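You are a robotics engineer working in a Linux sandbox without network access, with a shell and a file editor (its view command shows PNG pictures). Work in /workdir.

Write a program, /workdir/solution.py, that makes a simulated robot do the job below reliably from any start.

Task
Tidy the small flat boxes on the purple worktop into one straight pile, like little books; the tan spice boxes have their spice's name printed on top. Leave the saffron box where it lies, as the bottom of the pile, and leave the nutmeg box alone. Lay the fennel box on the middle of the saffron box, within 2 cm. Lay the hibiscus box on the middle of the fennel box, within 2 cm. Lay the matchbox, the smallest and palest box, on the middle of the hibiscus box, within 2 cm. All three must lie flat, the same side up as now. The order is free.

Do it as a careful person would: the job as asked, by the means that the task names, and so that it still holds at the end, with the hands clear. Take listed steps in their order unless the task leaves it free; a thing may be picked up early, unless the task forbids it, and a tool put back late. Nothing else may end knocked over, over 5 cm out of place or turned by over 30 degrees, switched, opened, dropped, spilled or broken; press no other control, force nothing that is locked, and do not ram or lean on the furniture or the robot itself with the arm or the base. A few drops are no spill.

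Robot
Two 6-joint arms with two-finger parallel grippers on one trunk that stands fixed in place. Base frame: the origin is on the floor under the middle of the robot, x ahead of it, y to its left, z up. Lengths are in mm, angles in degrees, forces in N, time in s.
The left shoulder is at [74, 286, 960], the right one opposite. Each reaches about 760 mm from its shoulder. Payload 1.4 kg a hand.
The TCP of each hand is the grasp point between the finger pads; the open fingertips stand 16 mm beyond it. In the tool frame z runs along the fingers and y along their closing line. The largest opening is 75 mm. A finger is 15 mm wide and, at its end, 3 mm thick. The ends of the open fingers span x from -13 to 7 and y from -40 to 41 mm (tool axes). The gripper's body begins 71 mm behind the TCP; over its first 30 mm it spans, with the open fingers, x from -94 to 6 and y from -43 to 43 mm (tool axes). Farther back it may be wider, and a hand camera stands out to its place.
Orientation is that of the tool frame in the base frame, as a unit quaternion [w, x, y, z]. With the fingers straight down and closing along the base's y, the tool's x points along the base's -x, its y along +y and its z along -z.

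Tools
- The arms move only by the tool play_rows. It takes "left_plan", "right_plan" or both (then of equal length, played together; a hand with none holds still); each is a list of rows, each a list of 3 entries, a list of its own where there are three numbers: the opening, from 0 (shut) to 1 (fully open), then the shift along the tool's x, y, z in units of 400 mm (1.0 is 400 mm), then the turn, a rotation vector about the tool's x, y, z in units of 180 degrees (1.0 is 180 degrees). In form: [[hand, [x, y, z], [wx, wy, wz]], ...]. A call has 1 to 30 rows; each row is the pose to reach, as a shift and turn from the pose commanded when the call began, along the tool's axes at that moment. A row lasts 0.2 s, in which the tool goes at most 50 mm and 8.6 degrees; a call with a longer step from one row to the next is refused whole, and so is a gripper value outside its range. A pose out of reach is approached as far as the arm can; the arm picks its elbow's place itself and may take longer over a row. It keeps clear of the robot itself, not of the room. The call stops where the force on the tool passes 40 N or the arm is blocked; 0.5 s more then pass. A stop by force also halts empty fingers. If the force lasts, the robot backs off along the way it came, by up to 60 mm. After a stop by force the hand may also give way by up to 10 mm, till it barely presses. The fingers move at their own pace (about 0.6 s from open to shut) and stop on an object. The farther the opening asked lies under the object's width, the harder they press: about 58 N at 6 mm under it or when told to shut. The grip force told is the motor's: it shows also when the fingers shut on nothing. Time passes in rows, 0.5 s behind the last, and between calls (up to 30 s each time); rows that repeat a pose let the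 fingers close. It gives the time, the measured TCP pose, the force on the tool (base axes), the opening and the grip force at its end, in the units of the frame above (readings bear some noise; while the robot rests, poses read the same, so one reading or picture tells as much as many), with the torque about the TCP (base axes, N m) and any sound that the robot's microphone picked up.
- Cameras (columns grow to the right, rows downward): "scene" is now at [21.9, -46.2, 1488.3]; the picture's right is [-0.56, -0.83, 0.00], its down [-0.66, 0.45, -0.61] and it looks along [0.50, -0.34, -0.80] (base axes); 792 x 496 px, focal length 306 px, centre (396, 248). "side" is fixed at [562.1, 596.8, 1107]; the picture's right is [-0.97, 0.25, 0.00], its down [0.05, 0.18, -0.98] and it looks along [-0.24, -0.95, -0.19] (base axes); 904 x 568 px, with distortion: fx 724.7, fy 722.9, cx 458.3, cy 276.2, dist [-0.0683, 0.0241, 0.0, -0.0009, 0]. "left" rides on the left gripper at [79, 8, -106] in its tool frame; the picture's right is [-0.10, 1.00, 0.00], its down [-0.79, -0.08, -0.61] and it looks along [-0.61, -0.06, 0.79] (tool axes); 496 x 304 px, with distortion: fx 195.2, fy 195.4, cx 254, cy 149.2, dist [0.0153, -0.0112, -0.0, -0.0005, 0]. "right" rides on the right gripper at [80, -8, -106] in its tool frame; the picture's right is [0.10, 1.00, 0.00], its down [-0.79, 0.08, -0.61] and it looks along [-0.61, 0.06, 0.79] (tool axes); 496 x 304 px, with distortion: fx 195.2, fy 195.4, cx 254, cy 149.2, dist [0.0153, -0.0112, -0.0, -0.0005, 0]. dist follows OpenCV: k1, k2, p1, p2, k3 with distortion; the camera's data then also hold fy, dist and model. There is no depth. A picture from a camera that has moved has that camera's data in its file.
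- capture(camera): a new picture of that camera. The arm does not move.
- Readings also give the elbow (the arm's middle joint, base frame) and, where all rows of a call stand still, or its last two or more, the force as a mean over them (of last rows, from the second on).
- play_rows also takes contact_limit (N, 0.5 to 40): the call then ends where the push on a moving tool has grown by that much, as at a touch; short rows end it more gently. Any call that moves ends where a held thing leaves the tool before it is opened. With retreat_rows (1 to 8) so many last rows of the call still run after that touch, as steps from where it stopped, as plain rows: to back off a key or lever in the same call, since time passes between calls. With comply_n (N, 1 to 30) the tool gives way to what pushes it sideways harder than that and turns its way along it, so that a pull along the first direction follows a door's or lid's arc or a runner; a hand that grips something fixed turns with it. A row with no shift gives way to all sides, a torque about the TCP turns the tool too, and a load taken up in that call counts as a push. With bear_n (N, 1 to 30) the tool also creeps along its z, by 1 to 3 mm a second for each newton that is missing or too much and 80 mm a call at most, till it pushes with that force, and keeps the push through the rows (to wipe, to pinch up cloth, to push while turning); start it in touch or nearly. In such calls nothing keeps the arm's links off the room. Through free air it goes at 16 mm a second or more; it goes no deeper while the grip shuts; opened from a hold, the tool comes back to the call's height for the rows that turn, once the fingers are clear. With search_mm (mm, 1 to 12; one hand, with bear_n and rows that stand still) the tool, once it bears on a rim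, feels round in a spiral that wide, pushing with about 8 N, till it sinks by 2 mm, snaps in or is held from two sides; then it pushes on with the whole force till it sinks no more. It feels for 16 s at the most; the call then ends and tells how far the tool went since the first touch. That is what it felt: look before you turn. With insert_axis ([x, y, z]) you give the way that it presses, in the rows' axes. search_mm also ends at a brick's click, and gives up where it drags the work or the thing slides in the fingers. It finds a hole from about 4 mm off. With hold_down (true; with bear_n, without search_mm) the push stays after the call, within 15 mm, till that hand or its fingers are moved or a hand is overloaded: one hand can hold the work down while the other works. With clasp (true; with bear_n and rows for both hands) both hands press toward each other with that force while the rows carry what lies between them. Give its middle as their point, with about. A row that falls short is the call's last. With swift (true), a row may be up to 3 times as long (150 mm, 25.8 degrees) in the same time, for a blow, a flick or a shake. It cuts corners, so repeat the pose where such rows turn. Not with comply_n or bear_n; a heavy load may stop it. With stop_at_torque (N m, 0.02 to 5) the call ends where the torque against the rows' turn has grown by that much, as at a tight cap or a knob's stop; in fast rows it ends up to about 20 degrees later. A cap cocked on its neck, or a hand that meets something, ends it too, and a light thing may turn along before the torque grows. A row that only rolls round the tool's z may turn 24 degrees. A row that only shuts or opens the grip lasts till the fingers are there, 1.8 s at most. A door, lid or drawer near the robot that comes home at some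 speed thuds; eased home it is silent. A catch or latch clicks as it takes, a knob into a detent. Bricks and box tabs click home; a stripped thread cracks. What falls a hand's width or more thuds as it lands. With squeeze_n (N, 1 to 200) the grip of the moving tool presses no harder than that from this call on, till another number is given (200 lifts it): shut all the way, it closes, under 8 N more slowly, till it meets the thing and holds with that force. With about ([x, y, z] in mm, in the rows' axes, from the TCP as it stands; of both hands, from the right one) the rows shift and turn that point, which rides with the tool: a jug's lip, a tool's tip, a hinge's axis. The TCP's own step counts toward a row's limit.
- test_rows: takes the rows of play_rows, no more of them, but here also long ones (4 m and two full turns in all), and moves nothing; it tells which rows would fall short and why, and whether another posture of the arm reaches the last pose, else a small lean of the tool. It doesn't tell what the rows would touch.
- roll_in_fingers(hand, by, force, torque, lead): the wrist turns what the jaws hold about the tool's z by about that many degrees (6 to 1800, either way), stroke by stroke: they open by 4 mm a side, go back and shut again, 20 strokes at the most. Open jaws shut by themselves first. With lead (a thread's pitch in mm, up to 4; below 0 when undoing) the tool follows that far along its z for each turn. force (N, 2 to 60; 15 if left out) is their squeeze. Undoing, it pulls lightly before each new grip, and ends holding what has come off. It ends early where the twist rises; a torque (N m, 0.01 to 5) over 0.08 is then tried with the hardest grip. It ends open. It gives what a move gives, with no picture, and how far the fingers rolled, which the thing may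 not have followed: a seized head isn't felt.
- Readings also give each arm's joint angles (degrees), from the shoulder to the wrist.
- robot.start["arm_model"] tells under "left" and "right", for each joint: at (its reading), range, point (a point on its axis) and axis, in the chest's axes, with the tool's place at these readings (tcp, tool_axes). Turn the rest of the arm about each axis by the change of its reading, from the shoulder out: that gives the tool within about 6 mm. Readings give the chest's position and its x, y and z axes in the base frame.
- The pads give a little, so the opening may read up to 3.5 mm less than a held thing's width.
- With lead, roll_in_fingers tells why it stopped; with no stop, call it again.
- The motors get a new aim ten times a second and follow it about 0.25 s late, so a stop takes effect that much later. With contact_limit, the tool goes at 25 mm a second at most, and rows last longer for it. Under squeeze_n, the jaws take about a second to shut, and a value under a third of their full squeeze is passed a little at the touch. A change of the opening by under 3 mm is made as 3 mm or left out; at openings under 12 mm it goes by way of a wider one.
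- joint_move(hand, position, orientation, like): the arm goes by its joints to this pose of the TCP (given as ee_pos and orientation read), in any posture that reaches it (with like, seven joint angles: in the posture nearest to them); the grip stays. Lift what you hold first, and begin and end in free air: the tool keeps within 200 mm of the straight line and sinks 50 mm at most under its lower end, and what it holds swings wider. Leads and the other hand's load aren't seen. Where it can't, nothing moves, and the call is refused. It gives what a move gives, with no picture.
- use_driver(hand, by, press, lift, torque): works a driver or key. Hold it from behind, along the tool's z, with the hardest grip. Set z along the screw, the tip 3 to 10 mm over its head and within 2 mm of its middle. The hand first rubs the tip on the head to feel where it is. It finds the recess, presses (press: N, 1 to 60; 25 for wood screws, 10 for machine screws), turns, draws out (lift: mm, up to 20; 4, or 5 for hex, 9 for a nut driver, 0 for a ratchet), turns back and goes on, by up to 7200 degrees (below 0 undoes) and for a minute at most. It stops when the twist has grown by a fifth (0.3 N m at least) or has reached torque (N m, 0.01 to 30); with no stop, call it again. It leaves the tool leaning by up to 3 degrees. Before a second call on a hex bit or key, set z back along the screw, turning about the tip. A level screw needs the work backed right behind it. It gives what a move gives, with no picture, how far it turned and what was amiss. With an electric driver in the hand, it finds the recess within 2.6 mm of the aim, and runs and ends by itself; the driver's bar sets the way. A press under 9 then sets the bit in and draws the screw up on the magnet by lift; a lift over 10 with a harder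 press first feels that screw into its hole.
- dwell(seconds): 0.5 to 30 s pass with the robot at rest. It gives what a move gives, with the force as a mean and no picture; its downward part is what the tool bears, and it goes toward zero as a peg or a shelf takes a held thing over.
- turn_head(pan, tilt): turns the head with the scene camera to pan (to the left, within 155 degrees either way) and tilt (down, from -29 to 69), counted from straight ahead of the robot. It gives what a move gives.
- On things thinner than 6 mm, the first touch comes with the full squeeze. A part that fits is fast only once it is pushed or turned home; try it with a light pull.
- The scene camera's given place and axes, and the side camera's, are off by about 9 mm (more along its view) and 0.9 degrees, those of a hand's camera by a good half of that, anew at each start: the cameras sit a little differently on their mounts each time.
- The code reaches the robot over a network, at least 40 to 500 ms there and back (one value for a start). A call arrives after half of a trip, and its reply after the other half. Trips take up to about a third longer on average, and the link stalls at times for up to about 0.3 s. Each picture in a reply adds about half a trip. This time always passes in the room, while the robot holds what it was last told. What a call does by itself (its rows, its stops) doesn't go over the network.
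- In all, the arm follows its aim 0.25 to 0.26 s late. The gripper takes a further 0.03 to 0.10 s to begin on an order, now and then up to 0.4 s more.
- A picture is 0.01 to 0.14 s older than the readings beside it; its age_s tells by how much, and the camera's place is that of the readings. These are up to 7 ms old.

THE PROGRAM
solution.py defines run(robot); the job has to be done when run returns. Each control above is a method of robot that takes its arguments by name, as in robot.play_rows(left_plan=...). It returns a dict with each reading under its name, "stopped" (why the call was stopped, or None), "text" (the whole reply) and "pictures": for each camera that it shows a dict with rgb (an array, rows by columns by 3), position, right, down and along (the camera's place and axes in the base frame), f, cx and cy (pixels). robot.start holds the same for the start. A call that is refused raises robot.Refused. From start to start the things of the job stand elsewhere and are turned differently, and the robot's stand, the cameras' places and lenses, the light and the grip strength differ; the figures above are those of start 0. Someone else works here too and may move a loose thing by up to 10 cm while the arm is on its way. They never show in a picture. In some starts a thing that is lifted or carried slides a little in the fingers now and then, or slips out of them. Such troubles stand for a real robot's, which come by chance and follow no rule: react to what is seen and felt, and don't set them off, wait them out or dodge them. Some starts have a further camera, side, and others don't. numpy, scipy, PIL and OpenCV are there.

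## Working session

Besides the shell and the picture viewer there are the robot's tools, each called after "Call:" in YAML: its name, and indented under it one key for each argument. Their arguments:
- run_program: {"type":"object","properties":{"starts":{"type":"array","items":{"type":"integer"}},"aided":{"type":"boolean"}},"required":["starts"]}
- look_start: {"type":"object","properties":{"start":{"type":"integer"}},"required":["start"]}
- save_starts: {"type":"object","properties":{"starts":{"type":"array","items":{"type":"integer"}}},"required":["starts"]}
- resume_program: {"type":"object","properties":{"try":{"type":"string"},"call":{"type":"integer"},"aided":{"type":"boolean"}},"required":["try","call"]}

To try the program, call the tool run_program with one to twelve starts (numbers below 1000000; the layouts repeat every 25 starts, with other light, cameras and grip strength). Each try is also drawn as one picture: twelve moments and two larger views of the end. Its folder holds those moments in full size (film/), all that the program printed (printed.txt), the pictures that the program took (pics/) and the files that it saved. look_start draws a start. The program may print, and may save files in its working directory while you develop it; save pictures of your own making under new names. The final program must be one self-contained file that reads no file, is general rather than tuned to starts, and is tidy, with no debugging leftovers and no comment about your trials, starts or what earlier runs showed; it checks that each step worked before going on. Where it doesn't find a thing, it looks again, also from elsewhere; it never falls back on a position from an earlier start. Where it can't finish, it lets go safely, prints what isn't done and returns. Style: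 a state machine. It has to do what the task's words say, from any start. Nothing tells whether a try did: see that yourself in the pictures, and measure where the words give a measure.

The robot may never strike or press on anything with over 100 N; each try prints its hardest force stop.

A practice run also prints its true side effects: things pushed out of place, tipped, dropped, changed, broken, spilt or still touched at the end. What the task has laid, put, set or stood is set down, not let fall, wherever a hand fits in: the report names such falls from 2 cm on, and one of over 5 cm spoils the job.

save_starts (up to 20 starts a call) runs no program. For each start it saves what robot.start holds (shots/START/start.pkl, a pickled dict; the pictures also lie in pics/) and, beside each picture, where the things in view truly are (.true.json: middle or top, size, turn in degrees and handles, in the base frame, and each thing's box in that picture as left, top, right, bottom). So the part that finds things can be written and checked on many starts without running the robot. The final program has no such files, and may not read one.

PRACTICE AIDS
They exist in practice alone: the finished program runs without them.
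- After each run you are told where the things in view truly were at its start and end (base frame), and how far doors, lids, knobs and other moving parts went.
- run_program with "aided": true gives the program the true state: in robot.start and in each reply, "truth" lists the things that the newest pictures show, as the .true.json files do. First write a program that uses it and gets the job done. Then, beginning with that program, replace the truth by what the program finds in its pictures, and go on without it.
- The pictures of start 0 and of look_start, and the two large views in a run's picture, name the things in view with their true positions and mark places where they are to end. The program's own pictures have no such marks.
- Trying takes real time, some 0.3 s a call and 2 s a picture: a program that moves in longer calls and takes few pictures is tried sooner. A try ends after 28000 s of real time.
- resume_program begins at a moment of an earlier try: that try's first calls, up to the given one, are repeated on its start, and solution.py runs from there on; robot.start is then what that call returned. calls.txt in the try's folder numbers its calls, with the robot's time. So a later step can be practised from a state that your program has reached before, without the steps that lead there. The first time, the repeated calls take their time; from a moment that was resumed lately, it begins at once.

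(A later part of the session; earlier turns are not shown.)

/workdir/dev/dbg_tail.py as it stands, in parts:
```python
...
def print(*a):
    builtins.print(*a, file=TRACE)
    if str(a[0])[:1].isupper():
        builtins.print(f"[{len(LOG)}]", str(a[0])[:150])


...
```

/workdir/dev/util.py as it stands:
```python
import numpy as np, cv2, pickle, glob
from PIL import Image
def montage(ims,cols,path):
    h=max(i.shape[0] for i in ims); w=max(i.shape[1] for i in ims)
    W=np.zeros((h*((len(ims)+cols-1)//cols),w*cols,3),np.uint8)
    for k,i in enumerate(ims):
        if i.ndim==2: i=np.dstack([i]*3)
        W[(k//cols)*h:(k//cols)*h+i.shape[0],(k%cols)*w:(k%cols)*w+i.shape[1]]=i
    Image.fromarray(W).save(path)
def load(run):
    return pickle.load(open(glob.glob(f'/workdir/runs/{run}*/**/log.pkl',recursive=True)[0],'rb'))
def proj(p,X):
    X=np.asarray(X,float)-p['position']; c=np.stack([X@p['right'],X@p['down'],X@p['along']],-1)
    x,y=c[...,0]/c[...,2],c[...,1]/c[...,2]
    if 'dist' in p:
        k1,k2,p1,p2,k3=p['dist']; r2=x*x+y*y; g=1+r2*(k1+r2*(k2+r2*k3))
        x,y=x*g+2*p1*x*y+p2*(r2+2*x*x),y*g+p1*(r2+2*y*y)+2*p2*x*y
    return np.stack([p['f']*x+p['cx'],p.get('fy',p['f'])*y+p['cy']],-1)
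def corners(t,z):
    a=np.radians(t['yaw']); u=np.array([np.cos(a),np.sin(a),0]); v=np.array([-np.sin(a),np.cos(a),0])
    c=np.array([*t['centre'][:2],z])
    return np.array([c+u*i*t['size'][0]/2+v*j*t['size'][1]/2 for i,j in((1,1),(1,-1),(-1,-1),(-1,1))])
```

Call:
run_program:
  starts: [50,51,52,53,54,56,58,60,61,62,63,64]
  aided: true

```text
start 50: the program ran to its end; ended at 154 s after 97 calls; force stops 0; side effects: none; picture: runs/015_start50/film.png
truly, at the start (base frame, mm): fennel box middle [606.0, -332.0, 833.0], turned -90.0 degrees; saffron box middle [576.0, -67.0, 833.0], turned -2.0 degrees; hibiscus box middle [463.0, -3.0, 833.0], turned -90.0 degrees; matchbox middle [448.0, -164.0, 832.0], turned -15.0 degrees
truly, at the end (base frame, mm): fennel box middle [580.0, -61.0, 849.0], turned -2.0 degrees; saffron box middle [577.0, -67.0, 833.0], turned -2.0 degrees; hibiscus box middle [580.0, -66.0, 865.0], turned 177.0 degrees; matchbox middle [581.0, -70.0, 880.0], turned -4.0 degrees; oven knob middle [372.0, 718.0, 734.0], turned to 0.0 degrees (shut 0.0, open 210.0)
truly, parts that move: oven knob turns from 0 (shut) to 210 (open) degrees: 0 at the start, 0 to 0 on the way, 0 at the end; cooker gas valve turns from 0 (shut) to 90 (open) degrees: 0 at the start, 0 to 0 on the way, 0 at the end; middle corner cupboard door turns from 0 (shut) to 100 (open) degrees: 0 at the start, 0 to 0 on the way, 0 at the end
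[37] The fennel box lies 4 mm from the middle of the saffron box.
[66] The hibiscus box lies 4 mm from the middle of the fennel box.
[97] The matchbox lies 5 mm from the middle of the hibiscus box.
[97] The pile is done.
calls 97 clock 153.5 setbacks 0 detours 0

start 51: the program ran to its end; ended at 141 s after 90 calls; force stops 0; side effects: none; picture: runs/015_start51/film.png
truly, at the start (base frame, mm): fennel box middle [451.0, 41.0, 833.0], turned -90.0 degrees; saffron box middle [580.0, 260.0, 833.0], turned -19.0 degrees; hibiscus box middle [398.0, 211.0, 833.0], turned -90.0 degrees; matchbox middle [476.0, 152.0, 832.0], turned -164.0 degrees; nutmeg box middle [640.0, 155.0, 833.0], turned -90.0 degrees
truly, at the end (base frame, mm): fennel box middle [580.0, 257.0, 849.0], turned -18.0 degrees; saffron box middle [581.0, 259.0, 833.0], turned -19.0 degrees; hibiscus box middle [579.0, 252.0, 865.0], turned -18.0 degrees; matchbox middle [580.0, 254.0, 880.0], turned 161.0 degrees; oven knob middle [322.0, 718.0, 734.0], turned to 0.0 degrees (shut 0.0, open 210.0); front right burner knob middle [322.0, 805.0, 734.0], turned to 0.0 degrees (shut 0.0, open 160.0)
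truly, parts that move: oven knob turns from 0 (shut) to 210 (open) degrees: 0 at the start, 0 to 0 on the way, 0 at the end; cooker gas valve turns from 0 (shut) to 90 (open) degrees: 0 at the start, 0 to 0 on the way, 0 at the end; left corner cupboard door turns from 0 (shut) to 100 (open) degrees: 0 at the start, 0 to 0 on the way, 0 at the end; front right burner knob turns from 0 (shut) to 160 (open) degrees: 0 at the start, 0 to 0 on the way, 0 at the end
[35] The fennel box lies 5 mm from the middle of the saffron box.
[63] The hibiscus box lies 4 mm from the middle of the fennel box.
[90] The matchbox lies 0 mm from the middle of the hibiscus box.
[90] The pile is done.
calls 90 clock 140.9 setbacks 0 detours 0

start 52: the program ran to its end; ended at 157 s after 91 calls; force stops 0; side effects: none; picture: runs/015_start52/film.png
truly, at the start (base frame, mm): fennel box middle [359.0, 89.0, 833.0], turned -90.0 degrees; saffron box middle [537.0, 122.0, 833.0], turned -35.0 degrees; hibiscus box middle [424.0, 402.0, 833.0], turned -90.0 degrees; matchbox middle [439.0, 260.0, 832.0], turned 158.0 degrees; nutmeg box middle [590.0, 222.0, 833.0], turned -90.0 degrees
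truly, at the end (base frame, mm): fennel box middle [534.0, 118.0, 849.0], turned -35.0 degrees; saffron box middle [538.0, 122.0, 833.0], turned -36.0 degrees; hibiscus box middle [530.0, 112.0, 865.0], turned 145.0 degrees; matchbox middle [524.0, 109.0, 880.0], turned 145.0 degrees; nutmeg box middle [590.0, 222.0, 833.0], turned -90.0 degrees; oven knob middle [271.0, 768.0, 734.0], turned to 0.0 degrees (shut 0.0, open 210.0)
truly, parts that move: middle corner cupboard door turns from 0 (shut) to 100 (open) degrees: 0 at the start, 0 to 0 on the way, 0 at the end; cooker gas valve turns from 0 (shut) to 90 (open) degrees: 0 at the start, 0 to 0 on the way, 0 at the end; oven knob turns from 0 (shut) to 210 (open) degrees: 0 at the start, 0 to 0 on the way, 0 at the end; left corner cupboard door turns from 0 (shut) to 100 (open) degrees: 0 at the start, 0 to 0 on the way, 0 at the end
[35] The fennel box lies 7 mm from the middle of the saffron box.
[63] The hibiscus box lies 6 mm from the middle of the fennel box.
[91] The matchbox lies 8 mm from the middle of the hibiscus box.
[91] The pile is done.
calls 91 clock 156.2 setbacks 0 detours 0

start 53: the program ran to its end; ended at 145 s after 95 calls; force stops 0; side effects: none; picture: runs/015_start53/film.png
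truly, at the start (base frame, mm): fennel box middle [417.0, -196.0, 833.0], turned -90.0 degrees; saffron box middle [515.0, -132.0, 833.0], turned -153.0 degrees; hibiscus box middle [427.0, 89.0, 833.0], turned -90.0 degrees; matchbox middle [411.0, -27.0, 832.0], turned 65.0 degrees; nutmeg box middle [590.0, 22.0, 833.0], turned -90.0 degrees
truly, at the end (base frame, mm): fennel box middle [515.0, -130.0, 849.0], turned -153.0 degrees; saffron box middle [516.0, -132.0, 833.0], turned -153.0 degrees; hibiscus box middle [515.0, -130.0, 865.0], turned -153.0 degrees; matchbox middle [515.0, -131.0, 880.0], turned 27.0 degrees; oven knob middle [272.0, 768.0, 734.0], turned to 0.0 degrees (shut 0.0, open 210.0)
truly, parts that move: oven knob turns from 0 (shut) to 210 (open) degrees: 0 at the start, 0 to 0 on the way, 0 at the end; middle corner cupboard door turns from 0 (shut) to 100 (open) degrees: 0 at the start, 0 to 0 on the way, 0 at the end
[34] The fennel box lies 3 mm from the middle of the saffron box.
[66] The hibiscus box lies 0 mm from the middle of the fennel box.
[95] The matchbox lies 0 mm from the middle of the hibiscus box.
[95] The pile is done.
calls 95 clock 144.9 setbacks 0 detours 0

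start 54: the program ran to its end; ended at 173 s after 104 calls; force stops 0; side effects: none; picture: runs/015_start54/film.png
truly, at the start (base frame, mm): fennel box middle [439.0, -231.0, 833.0], turned -90.0 degrees; saffron box middle [480.0, -94.0, 833.0], turned -69.0 degrees; hibiscus box middle [489.0, 11.0, 833.0], turned -90.0 degrees; matchbox middle [406.0, 6.0, 832.0], turned 0.0 degrees; nutmeg box middle [640.0, -88.0, 833.0], turned -90.0 degrees
truly, at the end (base frame, mm): fennel box middle [479.0, -95.0, 849.0], turned -69.0 degrees; saffron box middle [480.0, -94.0, 833.0], turned -69.0 degrees; hibiscus box middle [479.0, -98.0, 865.0], turned -69.0 degrees; matchbox middle [476.0, -102.0, 880.0], turned -70.0 degrees; oven knob middle [322.0, 718.0, 734.0], turned to 0.0 degrees (shut 0.0, open 210.0)
truly, parts that move: oven knob turns from 0 (shut) to 210 (open) degrees: 0 at the start, 0 to 0 on the way, 0 at the end; cooker gas valve turns from 0 (shut) to 90 (open) degrees: 0 at the start, 0 to 0 on the way, 0 at the end
[34] The fennel box lies 4 mm from the middle of the saffron box.
[66] The hibiscus box lies 2 mm from the middle of the fennel box.
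[68] APPROACH: the matchbox is not where it was seen
[75] The hibiscus box lies 2 mm from the middle of the fennel box.
[104] The matchbox lies 5 mm from the middle of the hibiscus box.
[104] The pile is done.
calls 104 clock 172.4 setbacks 1 detours 0

start 56: the program ran to its end; ended at 245 s after 161 calls; force stops 0; side effects: none; picture: runs/015_start56/film.png
truly, at the start (base frame, mm): fennel box middle [600.0, -101.0, 833.0], turned -90.0 degrees; saffron box middle [569.0, 24.0, 833.0], turned 9.0 degrees; hibiscus box middle [522.0, 181.0, 833.0], turned -90.0 degrees; matchbox middle [432.0, 82.0, 832.0], turned 99.0 degrees; nutmeg box middle [679.0, 30.0, 833.0], turned -90.0 degrees
truly, at the end (base frame, mm): fennel box middle [570.0, 20.0, 849.0], turned -173.0 degrees; saffron box middle [570.0, 24.0, 833.0], turned 9.0 degrees; hibiscus box middle [572.0, 19.0, 865.0], turned 8.0 degrees; matchbox middle [573.0, 14.0, 880.0], turned 8.0 degrees; oven knob middle [322.0, 718.0, 734.0], turned to 0.0 degrees (shut 0.0, open 210.0)
truly, parts that move: oven knob turns from 0 (shut) to 210 (open) degrees: 0 at the start, 0 to 0 on the way, 0 at the end; cooker gas valve turns from 0 (shut) to 90 (open) degrees: 0 at the start, 0 to 0 on the way, 0 at the end
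[18] LIFT: the right arm was stopped: stopped in row 3 (right hand): the held thing left the tool; the commanded pose is now the measured one
[35] LIFT: the right arm was stopped: stopped in row 3 (right hand): the held thing left the tool; the commanded pose is now the measured one
[61] GRIP: the fingers do not get round the fennel box
[96] The fennel box lies 7 mm from the middle of the saffron box.
[129] The hibiscus box lies 3 mm from the middle of the fennel box.
[161] The matchbox lies 7 mm from the middle of the hibiscus box.
[161] The pile is done.
calls 161 clock 245.3 setbacks 3 detours 0

start 58: the program ran to its end; ended at 251 s after 132 calls; force stops 0; side effects: none; picture: runs/015_start58/film.png
truly, at the start (base frame, mm): fennel box middle [589.0, -155.0, 833.0], turned -90.0 degrees; saffron box middle [560.0, 97.0, 833.0], turned 2.0 degrees; hibiscus box middle [446.0, 156.0, 833.0], turned -90.0 degrees; matchbox middle [401.0, 52.0, 832.0], turned -27.0 degrees
truly, at the end (base frame, mm): fennel box middle [563.0, 97.0, 849.0], turned -178.0 degrees; saffron box middle [561.0, 97.0, 833.0], turned 2.0 degrees; hibiscus box middle [564.0, 99.0, 865.0], turned 3.0 degrees; matchbox middle [565.0, 99.0, 880.0], turned 4.0 degrees; oven knob middle [321.0, 718.0, 734.0], turned to 0.0 degrees (shut 0.0, open 210.0)
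truly, parts that move: oven knob turns from 0 (shut) to 210 (open) degrees: 0 at the start, 0 to 0 on the way, 0 at the end; middle corner cupboard door turns from 0 (shut) to 100 (open) degrees: 0 at the start, 0 to 0 on the way, 0 at the end; cooker gas valve turns from 0 (shut) to 90 (open) degrees: 0 at the start, 0 to 0 on the way, 0 at the end
[71] The fennel box lies 2 mm from the middle of the saffron box.
[101] The hibiscus box lies 0 mm from the middle of the fennel box.
[132] The matchbox lies 3 mm from the middle of the hibiscus box.
[132] The pile is done.
calls 132 clock 250.5 setbacks 0 detours 1

start 60: the program ran to its end; ended at 148 s after 98 calls; force stops 0; side effects: none; picture: runs/015_start60/film.png
truly, at the start (base frame, mm): fennel box middle [550.0, -272.0, 833.0], turned -90.0 degrees; saffron box middle [587.0, -111.0, 833.0], turned 92.0 degrees; hibiscus box middle [463.0, -17.0, 833.0], turned -90.0 degrees; matchbox middle [428.0, -292.0, 832.0], turned 162.0 degrees; nutmeg box middle [690.0, -146.0, 833.0], turned -90.0 degrees
truly, at the end (base frame, mm): fennel box middle [585.0, -107.0, 849.0], turned -90.0 degrees; saffron box middle [588.0, -110.0, 833.0], turned 92.0 degrees; hibiscus box middle [583.0, -107.0, 865.0], turned -92.0 degrees; matchbox middle [579.0, -110.0, 880.0], turned 88.0 degrees; oven knob middle [371.0, 668.0, 734.0], turned to 0.0 degrees (shut 0.0, open 210.0); front right burner knob middle [371.0, 755.0, 734.0], turned to 0.0 degrees (shut 0.0, open 160.0)
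truly, parts that move: oven knob turns from 0 (shut) to 210 (open) degrees: 0 at the start, 0 to 0 on the way, 0 at the end; front right burner knob turns from 0 (shut) to 160 (open) degrees: 0 at the start, 0 to 0 on the way, 0 at the end; cooker gas valve turns from 0 (shut) to 90 (open) degrees: 0 at the start, 0 to 0 on the way, 0 at the end; middle corner cupboard door turns from 0 (shut) to 100 (open) degrees: 0 at the start, 0 to 0 on the way, 0 at the end
[36] The fennel box lies 6 mm from the middle of the saffron box.
[69] The hibiscus box lies 4 mm from the middle of the fennel box.
[98] The matchbox lies 5 mm from the middle of the hibiscus box.
[98] The pile is done.
calls 98 clock 148.0 setbacks 0 detours 0

start 61: the program ran to its end; ended at 151 s after 105 calls; force stops 0; side effects: none; picture: runs/015_start61/film.png
truly, at the start (base frame, mm): fennel box middle [498.0, -128.0, 833.0], turned -90.0 degrees; saffron box middle [492.0, 50.0, 833.0], turned -17.0 degrees; hibiscus box middle [561.0, 183.0, 833.0], turned -90.0 degrees; matchbox middle [382.0, 100.0, 832.0], turned -75.0 degrees; nutmeg box middle [640.0, 75.0, 833.0], turned -90.0 degrees
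truly, at the end (base frame, mm): fennel box middle [491.0, 48.0, 849.0], turned 163.0 degrees; saffron box middle [493.0, 50.0, 833.0], turned -17.0 degrees; hibiscus box middle [494.0, 53.0, 865.0], turned -17.0 degrees; matchbox middle [495.0, 52.0, 880.0], turned -16.0 degrees; oven knob middle [322.0, 668.0, 734.0], turned to 0.0 degrees (shut 0.0, open 210.0); front right burner knob middle [322.0, 755.0, 734.0], turned to 0.0 degrees (shut 0.0, open 160.0)
truly, parts that move: oven knob turns from 0 (shut) to 210 (open) degrees: 0 at the start, 0 to 0 on the way, 0 at the end; front right burner knob turns from 0 (shut) to 160 (open) degrees: 0 at the start, 0 to 0 on the way, 0 at the end; middle corner cupboard door turns from 0 (shut) to 100 (open) degrees: 0 at the start, 0 to 0 on the way, 0 at the end; cooker gas valve turns from 0 (shut) to 90 (open) degrees: 0 at the start, 0 to 0 on the way, 0 at the end
[42] The fennel box lies 8 mm from the middle of the saffron box.
[77] The hibiscus box lies 2 mm from the middle of the fennel box.
[105] The matchbox lies 4 mm from the middle of the hibiscus box.
[105] The pile is done.
calls 105 clock 150.6 setbacks 0 detours 0

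start 62: the program ran to its end; ended at 163 s after 104 calls; force stops 0; side effects: none; picture: runs/015_start62/film.png
truly, at the start (base frame, mm): fennel box middle [461.0, -193.0, 833.0], turned -90.0 degrees; saffron box middle [610.0, -289.0, 833.0], turned -117.0 degrees; hibiscus box middle [516.0, 27.0, 833.0], turned -90.0 degrees; matchbox middle [404.0, -90.0, 832.0], turned 66.0 degrees; nutmeg box middle [640.0, -183.0, 833.0], turned -90.0 degrees
truly, at the end (base frame, mm): fennel box middle [613.0, -288.0, 849.0], turned -115.0 degrees; saffron box middle [610.0, -289.0, 833.0], turned -117.0 degrees; hibiscus box middle [614.0, -289.0, 865.0], turned -115.0 degrees; matchbox middle [614.0, -291.0, 880.0], turned 64.0 degrees; oven knob middle [322.0, 668.0, 734.0], turned to 0.0 degrees (shut 0.0, open 210.0); front right burner knob middle [322.0, 755.0, 734.0], turned to 0.0 degrees (shut 0.0, open 160.0)
truly, parts that move: oven knob turns from 0 (shut) to 210 (open) degrees: 0 at the start, 0 to 0 on the way, 0 at the end; front right burner knob turns from 0 (shut) to 160 (open) degrees: 0 at the start, 0 to 0 on the way, 0 at the end; middle corner cupboard door turns from 0 (shut) to 100 (open) degrees: 0 at the start, 0 to 0 on the way, 0 at the end; cooker gas valve turns from 0 (shut) to 90 (open) degrees: 0 at the start, 0 to 0 on the way, 0 at the end
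[36] The fennel box lies 0 mm from the middle of the saffron box.
[66] The hibiscus box lies 3 mm from the middle of the fennel box.
[68] APPROACH: the matchbox is not where it was seen
[75] The hibiscus box lies 3 mm from the middle of the fennel box.
[104] The matchbox lies 3 mm from the middle of the hibiscus box.
[104] The pile is done.
calls 104 clock 162.8 setbacks 1 detours 0

start 63: the program ran to its end; ended at 141 s after 98 calls; force stops 0; side effects: none; picture: runs/015_start63/film.png
truly, at the start (base frame, mm): fennel box middle [411.0, -46.0, 833.0], turned -90.0 degrees; saffron box middle [541.0, 180.0, 833.0], turned -34.0 degrees; hibiscus box middle [544.0, 409.0, 833.0], turned -90.0 degrees; matchbox middle [476.0, 277.0, 832.0], turned -91.0 degrees; nutmeg box middle [640.0, 205.0, 833.0], turned -90.0 degrees
truly, at the end (base frame, mm): fennel box middle [542.0, 180.0, 849.0], turned -34.0 degrees; saffron box middle [542.0, 180.0, 833.0], turned -34.0 degrees; hibiscus box middle [539.0, 177.0, 865.0], turned 146.0 degrees; matchbox middle [535.0, 176.0, 880.0], turned 145.0 degrees; oven knob middle [322.0, 718.0, 734.0], turned to 0.0 degrees (shut 0.0, open 210.0)
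truly, parts that move: oven knob turns from 0 (shut) to 210 (open) degrees: 0 at the start, 0 to 0 on the way, 0 at the end; middle corner cupboard door turns from 0 (shut) to 100 (open) degrees: 0 at the start, 0 to 0 on the way, 0 at the end; cooker gas valve turns from 0 (shut) to 90 (open) degrees: 0 at the start, 0 to 0 on the way, 0 at the end; front right burner knob turns from 0 (shut) to 160 (open) degrees: 0 at the start, 0 to 0 on the way, 0 at the end; left corner cupboard door turns from 0 (shut) to 100 (open) degrees: 0 at the start, 0 to 0 on the way, 0 at the end
[36] The fennel box lies 10 mm from the middle of the saffron box.
[69] The hibiscus box lies 4 mm from the middle of the fennel box.
[98] The matchbox lies 3 mm from the middle of the hibiscus box.
[98] The pile is done.
calls 98 clock 140.6 setbacks 0 detours 0

start 64: the program ran to its end; ended at 224 s after 130 calls; force stops 0; side effects: none; picture: runs/015_start64/film.png
truly, at the start (base frame, mm): fennel box middle [430.0, -310.0, 833.0], turned -90.0 degrees; saffron box middle [516.0, 69.0, 833.0], turned -10.0 degrees; hibiscus box middle [508.0, 164.0, 833.0], turned -90.0 degrees; matchbox middle [512.0, -100.0, 832.0], turned -152.0 degrees; nutmeg box middle [640.0, -43.0, 833.0], turned -90.0 degrees
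truly, at the end (base frame, mm): fennel box middle [514.0, 77.0, 849.0], turned -11.0 degrees; saffron box middle [517.0, 70.0, 833.0], turned -11.0 degrees; hibiscus box middle [516.0, 77.0, 865.0], turned -11.0 degrees; matchbox middle [515.0, 75.0, 880.0], turned 170.0 degrees; oven knob middle [322.0, 718.0, 734.0], turned to 0.0 degrees (shut 0.0, open 210.0); front right burner knob middle [322.0, 805.0, 734.0], turned to 0.0 degrees (shut 0.0, open 160.0)
truly, parts that move: oven knob turns from 0 (shut) to 210 (open) degrees: 0 at the start, 0 to 0 on the way, 0 at the end; cooker gas valve turns from 0 (shut) to 90 (open) degrees: 0 at the start, 0 to 0 on the way, 0 at the end; middle corner cupboard door turns from 0 (shut) to 100 (open) degrees: 0 at the start, 0 to 0 on the way, 0 at the end; front right burner knob turns from 0 (shut) to 160 (open) degrees: 0 at the start, 0 to 0 on the way, 0 at the end
[39] The fennel box lies 9 mm from the middle of the saffron box.
[68] The hibiscus box lies 3 mm from the middle of the fennel box.
[97] The hibiscus box lies 3 mm from the middle of the fennel box.
[130] The matchbox lies 0 mm from the middle of the hibiscus box.
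[130] The pile is done.
calls 130 clock 223.7 setbacks 0 detours 1
```

```bash
cd /workdir/dev; cat > t_slip.py <<'E'
import sys,glob,os
from util import *
np.set_printoptions(precision=0,suppress=True,linewidth=200)
for d in sorted(glob.glob('../runs/0*')):
    run=os.path.basename(d)
    if run<sys.argv[1]: continue
    try: st,L,F=load(run)
    except Exception: continue
    T={t['name']:t for t in st.get('truth',[]) if 'size' in t}
    for k,l in enumerate(L):
        r=l[2]
        for t in r.get('truth',[]) or []:
            if 'size' in t: T[t['name']]=t
        if l[0]=='play_rows' and r.get('stopped'):
            s='left' if 'left_plan' in l[3] else 'right'
            name=[f[2] for f in F if f[0]<k and f[1] in('grip',)][-1:]
            tg=[j for j in range(k) if L[j][1]=='grip'][-1]
            after=None
            for m in L[k+1:]:
                if m[0]=='capture' and m[1]=='survey':
                    after=[t for t in m[2].get('truth',[]) or [] if t['name'] in name]; break
            print(run,k,l[1],name,r['stopped'][:60],'rows',len(l[3][s+'_plan']),'dt %.1f'%(r['clock']-L[tg][2]['clock']),'grip',np.array(L[tg][2][s+'_ee_pos']),'->',np.array(r[s+'_ee_pos']),after and (after[0]['centre'],after[0]['tilt']))
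E
python3 t_slip.py 006
```

```text
007_start4 80 carry ['hibiscus box'] stopped in row 8 (right hand): the held thing left the tool; rows 8 dt 6.1 grip [486.  -1. 843.] -> [552. -52. 907.] None
008_start4 322 lift ['hibiscus box'] stopped in row 3 (right hand): the held thing left the tool; rows 3 dt 2.0 grip [492. -11. 843.] -> [489. -14. 865.] ([491.0, 2.0, 833.0], 0)
009_start6 219 carry ['hibiscus box'] stopped in row 8 (right hand): the held thing left the tool; rows 16 dt 4.8 grip [482.  -7. 850.] -> [464.  -9. 921.] ([482.0, -18.0, 833.0], 0)
011_start0 16 lift ['fennel box'] stopped in row 3 (right hand): the held thing left the tool; rows 3 dt 2.9 grip [ 602. -324.  851.] -> [ 605. -325.  889.] ([607.0, -332.0, 833.0], 0)
011_start0 44 carry ['fennel box'] stopped in row 7 (right hand): the held thing left the tool; rows 24 dt 11.5 grip [ 602. -320.  850.] -> [ 522. -337.  922.] ([520.0, -327.0, 833.0], 0)
011_start0 124 lift ['matchbox'] stopped in row 3 (right hand): the held thing left the tool; rows 3 dt 2.0 grip [ 432. -156.  849.] -> [ 432. -158.  877.] ([445.0, -167.0, 832.0], 0)
011_start0 145 carry ['matchbox'] stopped in row 6 (right hand): the held thing left the tool; rows 11 dt 5.6 grip [ 438. -172.  844.] -> [ 497. -159.  923.] ([466.0, -173.0, 832.0], 0)
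013_start25 25 lift ['fennel box'] stopped in row 3 (right hand): the held thing left the tool; rows 3 dt 2.0 grip [ 604. -329.  848.] -> [ 604. -327.  881.] ([604.0, -336.0, 833.0], 0)
013_start37 18 carry ['fennel box'] stopped in row 8 (right hand): the held thing left the tool; rows 8 dt 5.4 grip [ 463. -210.  848.] -> [ 512. -306.  889.] ([500.0, -257.0, 833.0], 0)
013_start37 330 carry ['matchbox'] stopped in row 6 (right hand): the held thing left the tool; rows 14 dt 5.6 grip [ 508. -228.  840.] -> [ 531. -252.  912.] ([519.0, -240.0, 843.0], 90)
015_start56 17 lift ['fennel box'] stopped in row 3 (right hand): the held thing left the tool; rows 3 dt 1.7 grip [ 599. -116.  853.] -> [ 602. -116.  891.] ([601.0, -105.0, 833.0], 0)
015_start56 34 lift ['fennel box'] stopped in row 3 (right hand): the held thing left the tool; rows 3 dt 1.8 grip [ 599. -119.  848.] -> [ 599. -120.  876.] ([600.0, -111.0, 833.0], 0)
```

Call:
run_program:
  starts: [75,79,81,87,100,104,106,112,125,129,131,137]
  aided: true

```text
start 75: the program ran to its end; ended at 145 s after 98 calls; force stops 0; side effects: none; picture: runs/016_start75/film.png
truly, at the start (base frame, mm): fennel box middle [606.0, -332.0, 833.0], turned -90.0 degrees; saffron box middle [576.0, -67.0, 833.0], turned -2.0 degrees; hibiscus box middle [463.0, -3.0, 833.0], turned -90.0 degrees; matchbox middle [448.0, -164.0, 832.0], turned -15.0 degrees; nutmeg box middle [690.0, -92.0, 833.0], turned -90.0 degrees
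truly, at the end (base frame, mm): fennel box middle [577.0, -68.0, 849.0], turned -3.0 degrees; saffron box middle [577.0, -67.0, 833.0], turned -3.0 degrees; hibiscus box middle [576.0, -72.0, 865.0], turned 177.0 degrees; matchbox middle [576.0, -77.0, 880.0], turned -3.0 degrees; oven knob middle [372.0, 718.0, 734.0], turned to 0.0 degrees (shut 0.0, open 210.0)
truly, parts that move: oven knob turns from 0 (shut) to 210 (open) degrees: 0 at the start, 0 to 0 on the way, 0 at the end; middle corner cupboard door turns from 0 (shut) to 100 (open) degrees: 0 at the start, 0 to 0 on the way, 0 at the end
[38] The fennel box lies 3 mm from the middle of the saffron box.
[70] The hibiscus box lies 4 mm from the middle of the fennel box.
[98] The matchbox lies 4 mm from the middle of the hibiscus box.
[98] The pile is done.
calls 98 clock 145.2 setbacks 0 detours 0

start 79: the program ran to its end; ended at 152 s after 100 calls; force stops 0; side effects: none; picture: runs/016_start79/film.png
truly, at the start (base frame, mm): fennel box middle [439.0, -231.0, 833.0], turned -90.0 degrees; saffron box middle [480.0, -94.0, 833.0], turned -69.0 degrees; hibiscus box middle [489.0, 11.0, 833.0], turned -90.0 degrees; matchbox middle [406.0, 6.0, 832.0], turned 0.0 degrees; nutmeg box middle [640.0, -88.0, 833.0], turned -90.0 degrees
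truly, at the end (base frame, mm): fennel box middle [479.0, -91.0, 849.0], turned -70.0 degrees; saffron box middle [480.0, -94.0, 833.0], turned -69.0 degrees; hibiscus box middle [480.0, -94.0, 865.0], turned -70.0 degrees; matchbox middle [481.0, -95.0, 880.0], turned -70.0 degrees; oven knob middle [322.0, 718.0, 734.0], turned to 0.0 degrees (shut 0.0, open 210.0)
truly, parts that move: oven knob turns from 0 (shut) to 210 (open) degrees: 0 at the start, 0 to 0 on the way, 0 at the end; middle corner cupboard door turns from 0 (shut) to 100 (open) degrees: 0 at the start, 0 to 0 on the way, 0 at the end
[36] The fennel box lies 3 mm from the middle of the saffron box.
[68] The hibiscus box lies 0 mm from the middle of the fennel box.
[100] The matchbox lies 2 mm from the middle of the hibiscus box.
[100] The pile is done.
calls 100 clock 151.3 setbacks 0 detours 0

start 81: the program ran to its end; ended at 173 s after 96 calls; force stops 0; side effects: none; picture: runs/016_start81/film.png
truly, at the start (base frame, mm): fennel box middle [600.0, -101.0, 833.0], turned -90.0 degrees; saffron box middle [569.0, 24.0, 833.0], turned 9.0 degrees; hibiscus box middle [522.0, 181.0, 833.0], turned -90.0 degrees; matchbox middle [432.0, 82.0, 832.0], turned 99.0 degrees
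truly, at the end (base frame, mm): fennel box middle [570.0, 23.0, 849.0], turned -171.0 degrees; saffron box middle [570.0, 24.0, 833.0], turned 9.0 degrees; hibiscus box middle [575.0, 23.0, 865.0], turned 10.0 degrees; matchbox middle [577.0, 21.0, 880.0], turned 11.0 degrees; oven knob middle [321.0, 718.0, 734.0], turned to 0.0 degrees (shut 0.0, open 210.0)
truly, parts that move: oven knob turns from 0 (shut) to 210 (open) degrees: 0 at the start, 0 to 0 on the way, 0 at the end; cooker gas valve turns from 0 (shut) to 90 (open) degrees: 0 at the start, 0 to 0 on the way, 0 at the end
[34] The fennel box lies 3 mm from the middle of the saffron box.
[66] The hibiscus box lies 3 mm from the middle of the fennel box.
[96] The matchbox lies 4 mm from the middle of the hibiscus box.
[96] The pile is done.
calls 96 clock 172.3 setbacks 0 detours 0

start 87: the program ran to its end; ended at 163 s after 97 calls; force stops 0; side effects: none; picture: runs/016_start87/film.png
truly, at the start (base frame, mm): fennel box middle [461.0, -193.0, 833.0], turned -90.0 degrees; saffron box middle [610.0, -289.0, 833.0], turned -117.0 degrees; hibiscus box middle [516.0, 27.0, 833.0], turned -90.0 degrees; matchbox middle [404.0, -90.0, 832.0], turned 66.0 degrees; nutmeg box middle [640.0, -183.0, 833.0], turned -90.0 degrees
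truly, at the end (base frame, mm): fennel box middle [613.0, -288.0, 849.0], turned -115.0 degrees; saffron box middle [610.0, -289.0, 833.0], turned -117.0 degrees; hibiscus box middle [611.0, -292.0, 865.0], turned -114.0 degrees; matchbox middle [612.0, -294.0, 880.0], turned 65.0 degrees; oven knob middle [322.0, 668.0, 734.0], turned to 0.0 degrees (shut 0.0, open 210.0); front right burner knob middle [322.0, 755.0, 734.0], turned to 0.0 degrees (shut 0.0, open 160.0)
truly, parts that move: oven knob turns from 0 (shut) to 210 (open) degrees: 0 at the start, 0 to 0 on the way, 0 at the end; front right burner knob turns from 0 (shut) to 160 (open) degrees: 0 at the start, 0 to 0 on the way, 0 at the end; middle corner cupboard door turns from 0 (shut) to 100 (open) degrees: 0 at the start, 0 to 0 on the way, 0 at the end; cooker gas valve turns from 0 (shut) to 90 (open) degrees: 0 at the start, 0 to 0 on the way, 0 at the end
[38] The fennel box lies 0 mm from the middle of the saffron box.
[68] The hibiscus box lies 2 mm from the middle of the fennel box.
[97] The matchbox lies 4 mm from the middle of the hibiscus box.
[97] The pile is done.
calls 97 clock 162.3 setbacks 0 detours 0

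start 100: the program ran to its end; ended at 145 s after 96 calls; force stops 0; side effects: none; picture: runs/016_start100/film.png
truly, at the start (base frame, mm): fennel box middle [606.0, -332.0, 833.0], turned -90.0 degrees; saffron box middle [576.0, -67.0, 833.0], turned -2.0 degrees; hibiscus box middle [463.0, -3.0, 833.0], turned -90.0 degrees; matchbox middle [448.0, -164.0, 832.0], turned -15.0 degrees
truly, at the end (base frame, mm): fennel box middle [579.0, -62.0, 849.0], turned -2.0 degrees; saffron box middle [577.0, -67.0, 833.0], turned -2.0 degrees; hibiscus box middle [582.0, -67.0, 865.0], turned 177.0 degrees; matchbox middle [585.0, -70.0, 880.0], turned -4.0 degrees; oven knob middle [372.0, 718.0, 734.0], turned to 0.0 degrees (shut 0.0, open 210.0)
truly, parts that move: oven knob turns from 0 (shut) to 210 (open) degrees: 0 at the start, 0 to 0 on the way, 0 at the end; middle corner cupboard door turns from 0 (shut) to 100 (open) degrees: 0 at the start, 0 to 0 on the way, 0 at the end; cooker gas valve turns from 0 (shut) to 90 (open) degrees: 0 at the start, 0 to 0 on the way, 0 at the end
[36] The fennel box lies 5 mm from the middle of the saffron box.
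[65] The hibiscus box lies 6 mm from the middle of the fennel box.
[96] The matchbox lies 4 mm from the middle of the hibiscus box.
[96] The pile is done.
calls 96 clock 145.3 setbacks 0 detours 0

start 104: the program ran to its end; ended at 175 s after 118 calls; force stops 0; side effects: none; picture: runs/016_start104/film.png
truly, at the start (base frame, mm): fennel box middle [439.0, -231.0, 833.0], turned -90.0 degrees; saffron box middle [480.0, -94.0, 833.0], turned -69.0 degrees; hibiscus box middle [489.0, 11.0, 833.0], turned -90.0 degrees; matchbox middle [406.0, 6.0, 832.0], turned 0.0 degrees; nutmeg box middle [640.0, -88.0, 833.0], turned -90.0 degrees
truly, at the end (base frame, mm): fennel box middle [482.0, -93.0, 849.0], turned -69.0 degrees; saffron box middle [480.0, -94.0, 833.0], turned -69.0 degrees; hibiscus box middle [483.0, -96.0, 865.0], turned -69.0 degrees; matchbox middle [485.0, -103.0, 880.0], turned 110.0 degrees; oven knob middle [322.0, 718.0, 734.0], turned to 0.0 degrees (shut 0.0, open 210.0)
truly, parts that move: oven knob turns from 0 (shut) to 210 (open) degrees: 0 at the start, 0 to 0 on the way, 0 at the end; middle corner cupboard door turns from 0 (shut) to 100 (open) degrees: 0 at the start, 0 to 0 on the way, 0 at the end
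[39] The fennel box lies 2 mm from the middle of the saffron box.
[72] The hibiscus box lies 4 mm from the middle of the fennel box.
[78] GRIP: the matchbox is no longer where it was
[85] The hibiscus box lies 4 mm from the middle of the fennel box.
[118] The matchbox lies 6 mm from the middle of the hibiscus box.
[118] The pile is done.
calls 118 clock 174.6 setbacks 1 detours 0

start 106: the program ran to its end; ended at 149 s after 98 calls; force stops 0; side effects: none; picture: runs/016_start106/film.png
truly, at the start (base frame, mm): fennel box middle [600.0, -101.0, 833.0], turned -90.0 degrees; saffron box middle [569.0, 24.0, 833.0], turned 9.0 degrees; hibiscus box middle [522.0, 181.0, 833.0], turned -90.0 degrees; matchbox middle [432.0, 82.0, 832.0], turned 99.0 degrees; nutmeg box middle [679.0, 30.0, 833.0], turned -90.0 degrees
truly, at the end (base frame, mm): fennel box middle [574.0, 24.0, 849.0], turned -173.0 degrees; saffron box middle [570.0, 24.0, 833.0], turned 9.0 degrees; hibiscus box middle [574.0, 25.0, 865.0], turned 7.0 degrees; matchbox middle [573.0, 22.0, 880.0], turned -174.0 degrees; oven knob middle [321.0, 718.0, 734.0], turned to 0.0 degrees (shut 0.0, open 210.0)
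truly, parts that move: oven knob turns from 0 (shut) to 210 (open) degrees: 0 at the start, 0 to 0 on the way, 0 at the end; cooker gas valve turns from 0 (shut) to 90 (open) degrees: 0 at the start, 0 to 0 on the way, 0 at the end
[37] The fennel box lies 0 mm from the middle of the saffron box.
[65] The hibiscus box lies 0 mm from the middle of the fennel box.
[98] The matchbox lies 4 mm from the middle of the hibiscus box.
[98] The pile is done.
calls 98 clock 149.3 setbacks 0 detours 0

start 112: the program ran to its end; ended at 154 s after 98 calls; force stops 0; side effects: none; picture: runs/016_start112/film.png
truly, at the start (base frame, mm): fennel box middle [461.0, -193.0, 833.0], turned -90.0 degrees; saffron box middle [610.0, -289.0, 833.0], turned -117.0 degrees; hibiscus box middle [516.0, 27.0, 833.0], turned -90.0 degrees; matchbox middle [404.0, -90.0, 832.0], turned 66.0 degrees; nutmeg box middle [640.0, -183.0, 833.0], turned -90.0 degrees
truly, at the end (base frame, mm): fennel box middle [611.0, -286.0, 849.0], turned -115.0 degrees; saffron box middle [611.0, -289.0, 833.0], turned -117.0 degrees; hibiscus box middle [611.0, -284.0, 865.0], turned -115.0 degrees; matchbox middle [608.0, -286.0, 880.0], turned 64.0 degrees; oven knob middle [322.0, 668.0, 734.0], turned to 0.0 degrees (shut 0.0, open 210.0); front right burner knob middle [322.0, 755.0, 734.0], turned to 0.0 degrees (shut 0.0, open 160.0)
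truly, parts that move: oven knob turns from 0 (shut) to 210 (open) degrees: 0 at the start, 0 to 0 on the way, 0 at the end; front right burner knob turns from 0 (shut) to 160 (open) degrees: 0 at the start, 0 to 0 on the way, 0 at the end; middle corner cupboard door turns from 0 (shut) to 100 (open) degrees: 0 at the start, 0 to 0 on the way, 0 at the end; cooker gas valve turns from 0 (shut) to 90 (open) degrees: 0 at the start, 0 to 0 on the way, 0 at the end
[38] The fennel box lies 3 mm from the middle of the saffron box.
[68] The hibiscus box lies 3 mm from the middle of the fennel box.
[98] The matchbox lies 4 mm from the middle of the hibiscus box.
[98] The pile is done.
calls 98 clock 153.8 setbacks 0 detours 0

start 125: the program ran to its end; ended at 153 s after 106 calls; force stops 0; side effects: none; picture: runs/016_start125/film.png
truly, at the start (base frame, mm): fennel box middle [606.0, -332.0, 833.0], turned -90.0 degrees; saffron box middle [576.0, -67.0, 833.0], turned -2.0 degrees; hibiscus box middle [463.0, -3.0, 833.0], turned -90.0 degrees; matchbox middle [448.0, -164.0, 832.0], turned -15.0 degrees
truly, at the end (base frame, mm): fennel box middle [580.0, -61.0, 849.0], turned 0.0 degrees; saffron box middle [577.0, -67.0, 833.0], turned -2.0 degrees; hibiscus box middle [580.0, -65.0, 865.0], turned 179.0 degrees; matchbox middle [583.0, -68.0, 880.0], turned -1.0 degrees; oven knob middle [372.0, 718.0, 734.0], turned to 0.0 degrees (shut 0.0, open 210.0)
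truly, parts that move: oven knob turns from 0 (shut) to 210 (open) degrees: 0 at the start, 0 to 0 on the way, 0 at the end; middle corner cupboard door turns from 0 (shut) to 100 (open) degrees: 0 at the start, 0 to 0 on the way, 0 at the end; cooker gas valve turns from 0 (shut) to 90 (open) degrees: 0 at the start, 0 to 0 on the way, 0 at the end
[39] The fennel box lies 6 mm from the middle of the saffron box.
[75] The hibiscus box lies 5 mm from the middle of the fennel box.
[106] The matchbox lies 4 mm from the middle of the hibiscus box.
[106] The pile is done.
calls 106 clock 152.3 setbacks 0 detours 0

start 129: the program ran to its end; ended at 153 s after 111 calls; force stops 0; side effects: none; picture: runs/016_start129/film.png
truly, at the start (base frame, mm): fennel box middle [439.0, -231.0, 833.0], turned -90.0 degrees; saffron box middle [480.0, -94.0, 833.0], turned -69.0 degrees; hibiscus box middle [489.0, 11.0, 833.0], turned -90.0 degrees; matchbox middle [406.0, 6.0, 832.0], turned 0.0 degrees; nutmeg box middle [640.0, -88.0, 833.0], turned -90.0 degrees
truly, at the end (base frame, mm): fennel box middle [478.0, -91.0, 849.0], turned -69.0 degrees; saffron box middle [480.0, -94.0, 833.0], turned -69.0 degrees; hibiscus box middle [475.0, -88.0, 865.0], turned -71.0 degrees; matchbox middle [477.0, -88.0, 880.0], turned -71.0 degrees; oven knob middle [322.0, 718.0, 734.0], turned to 0.0 degrees (shut 0.0, open 210.0)
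truly, parts that move: oven knob turns from 0 (shut) to 210 (open) degrees: 0 at the start, 0 to 0 on the way, 0 at the end; middle corner cupboard door turns from 0 (shut) to 100 (open) degrees: 0 at the start, 0 to 0 on the way, 0 at the end
[37] The fennel box lies 8 mm from the middle of the saffron box.
[77] The hibiscus box lies 2 mm from the middle of the fennel box.
[111] The matchbox lies 0 mm from the middle of the hibiscus box.
[111] The pile is done.
calls 111 clock 152.8 setbacks 0 detours 0

start 131: the program ran to its end; ended at 451 s after 291 calls; force stops 0; side effects: none; picture: runs/016_start131/film.png
truly, at the start (base frame, mm): fennel box middle [600.0, -101.0, 833.0], turned -90.0 degrees; saffron box middle [569.0, 24.0, 833.0], turned 9.0 degrees; hibiscus box middle [522.0, 181.0, 833.0], turned -90.0 degrees; matchbox middle [432.0, 82.0, 832.0], turned 99.0 degrees; nutmeg box middle [679.0, 30.0, 833.0], turned -90.0 degrees
truly, at the end (base frame, mm): fennel box middle [575.0, 27.0, 849.0], turned -170.0 degrees; saffron box middle [573.0, 27.0, 833.0], turned 9.0 degrees; hibiscus box middle [576.0, 28.0, 865.0], turned 10.0 degrees; matchbox middle [578.0, 29.0, 880.0], turned -170.0 degrees; oven knob middle [322.0, 718.0, 734.0], turned to 0.0 degrees (shut 0.0, open 210.0)
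truly, parts that move: oven knob turns from 0 (shut) to 210 (open) degrees: 0 at the start, 0 to 0 on the way, 0 at the end; cooker gas valve turns from 0 (shut) to 90 (open) degrees: 0 at the start, 0 to 0 on the way, 0 at the end; middle corner cupboard door turns from 0 (shut) to 100 (open) degrees: 0 at the start, 0 to 0 on the way, 0 at the end
[26] AIM: the right arm was stopped: stopped in row 5 (right hand): the held thing left the tool; the commanded pose is now the measured one
[42] GRIP: the fingers do not get round the fennel box
[111] The fennel box lies 3 mm from the middle of the saffron box.
[129] SET_DOWN: the left hand is held up on its way
[147] The fennel box lies 51 mm from the middle of the saffron box.
[147] The fennel box is laid anew.
[219] The fennel box lies 0 mm from the middle of the saffron box.
[253] The hibiscus box lies 3 mm from the middle of the fennel box.
[255] APPROACH: the matchbox is not where it was seen
[262] The hibiscus box lies 3 mm from the middle of the fennel box.
[291] The matchbox lies 0 mm from the middle of the hibiscus box.
[291] The pile is done.
calls 291 clock 451.1 setbacks 4 detours 2

start 137: the program ran to its end; ended at 150 s after 103 calls; force stops 0; side effects: none; picture: runs/016_start137/film.png
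truly, at the start (base frame, mm): fennel box middle [461.0, -193.0, 833.0], turned -90.0 degrees; saffron box middle [610.0, -289.0, 833.0], turned -117.0 degrees; hibiscus box middle [516.0, 27.0, 833.0], turned -90.0 degrees; matchbox middle [404.0, -90.0, 832.0], turned 66.0 degrees; nutmeg box middle [640.0, -183.0, 833.0], turned -90.0 degrees
truly, at the end (base frame, mm): fennel box middle [613.0, -285.0, 849.0], turned -115.0 degrees; saffron box middle [610.0, -289.0, 833.0], turned -117.0 degrees; hibiscus box middle [612.0, -288.0, 865.0], turned -115.0 degrees; matchbox middle [612.0, -290.0, 880.0], turned 65.0 degrees; oven knob middle [322.0, 668.0, 734.0], turned to 0.0 degrees (shut 0.0, open 210.0); front right burner knob middle [322.0, 755.0, 734.0], turned to 0.0 degrees (shut 0.0, open 160.0)
truly, parts that move: oven knob turns from 0 (shut) to 210 (open) degrees: 0 at the start, 0 to 0 on the way, 0 at the end; front right burner knob turns from 0 (shut) to 160 (open) degrees: 0 at the start, 0 to 0 on the way, 0 at the end; middle corner cupboard door turns from 0 (shut) to 100 (open) degrees: 0 at the start, 0 to 0 on the way, 0 at the end; cooker gas valve turns from 0 (shut) to 90 (open) degrees: 0 at the start, 0 to 0 on the way, 0 at the end
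[40] The fennel box lies 3 mm from the middle of the saffron box.
[73] The hibiscus box lies 0 mm from the middle of the fennel box.
[103] The matchbox lies 3 mm from the middle of the hibiscus box.
[103] The pile is done.
calls 103 clock 150.1 setbacks 0 detours 0
```

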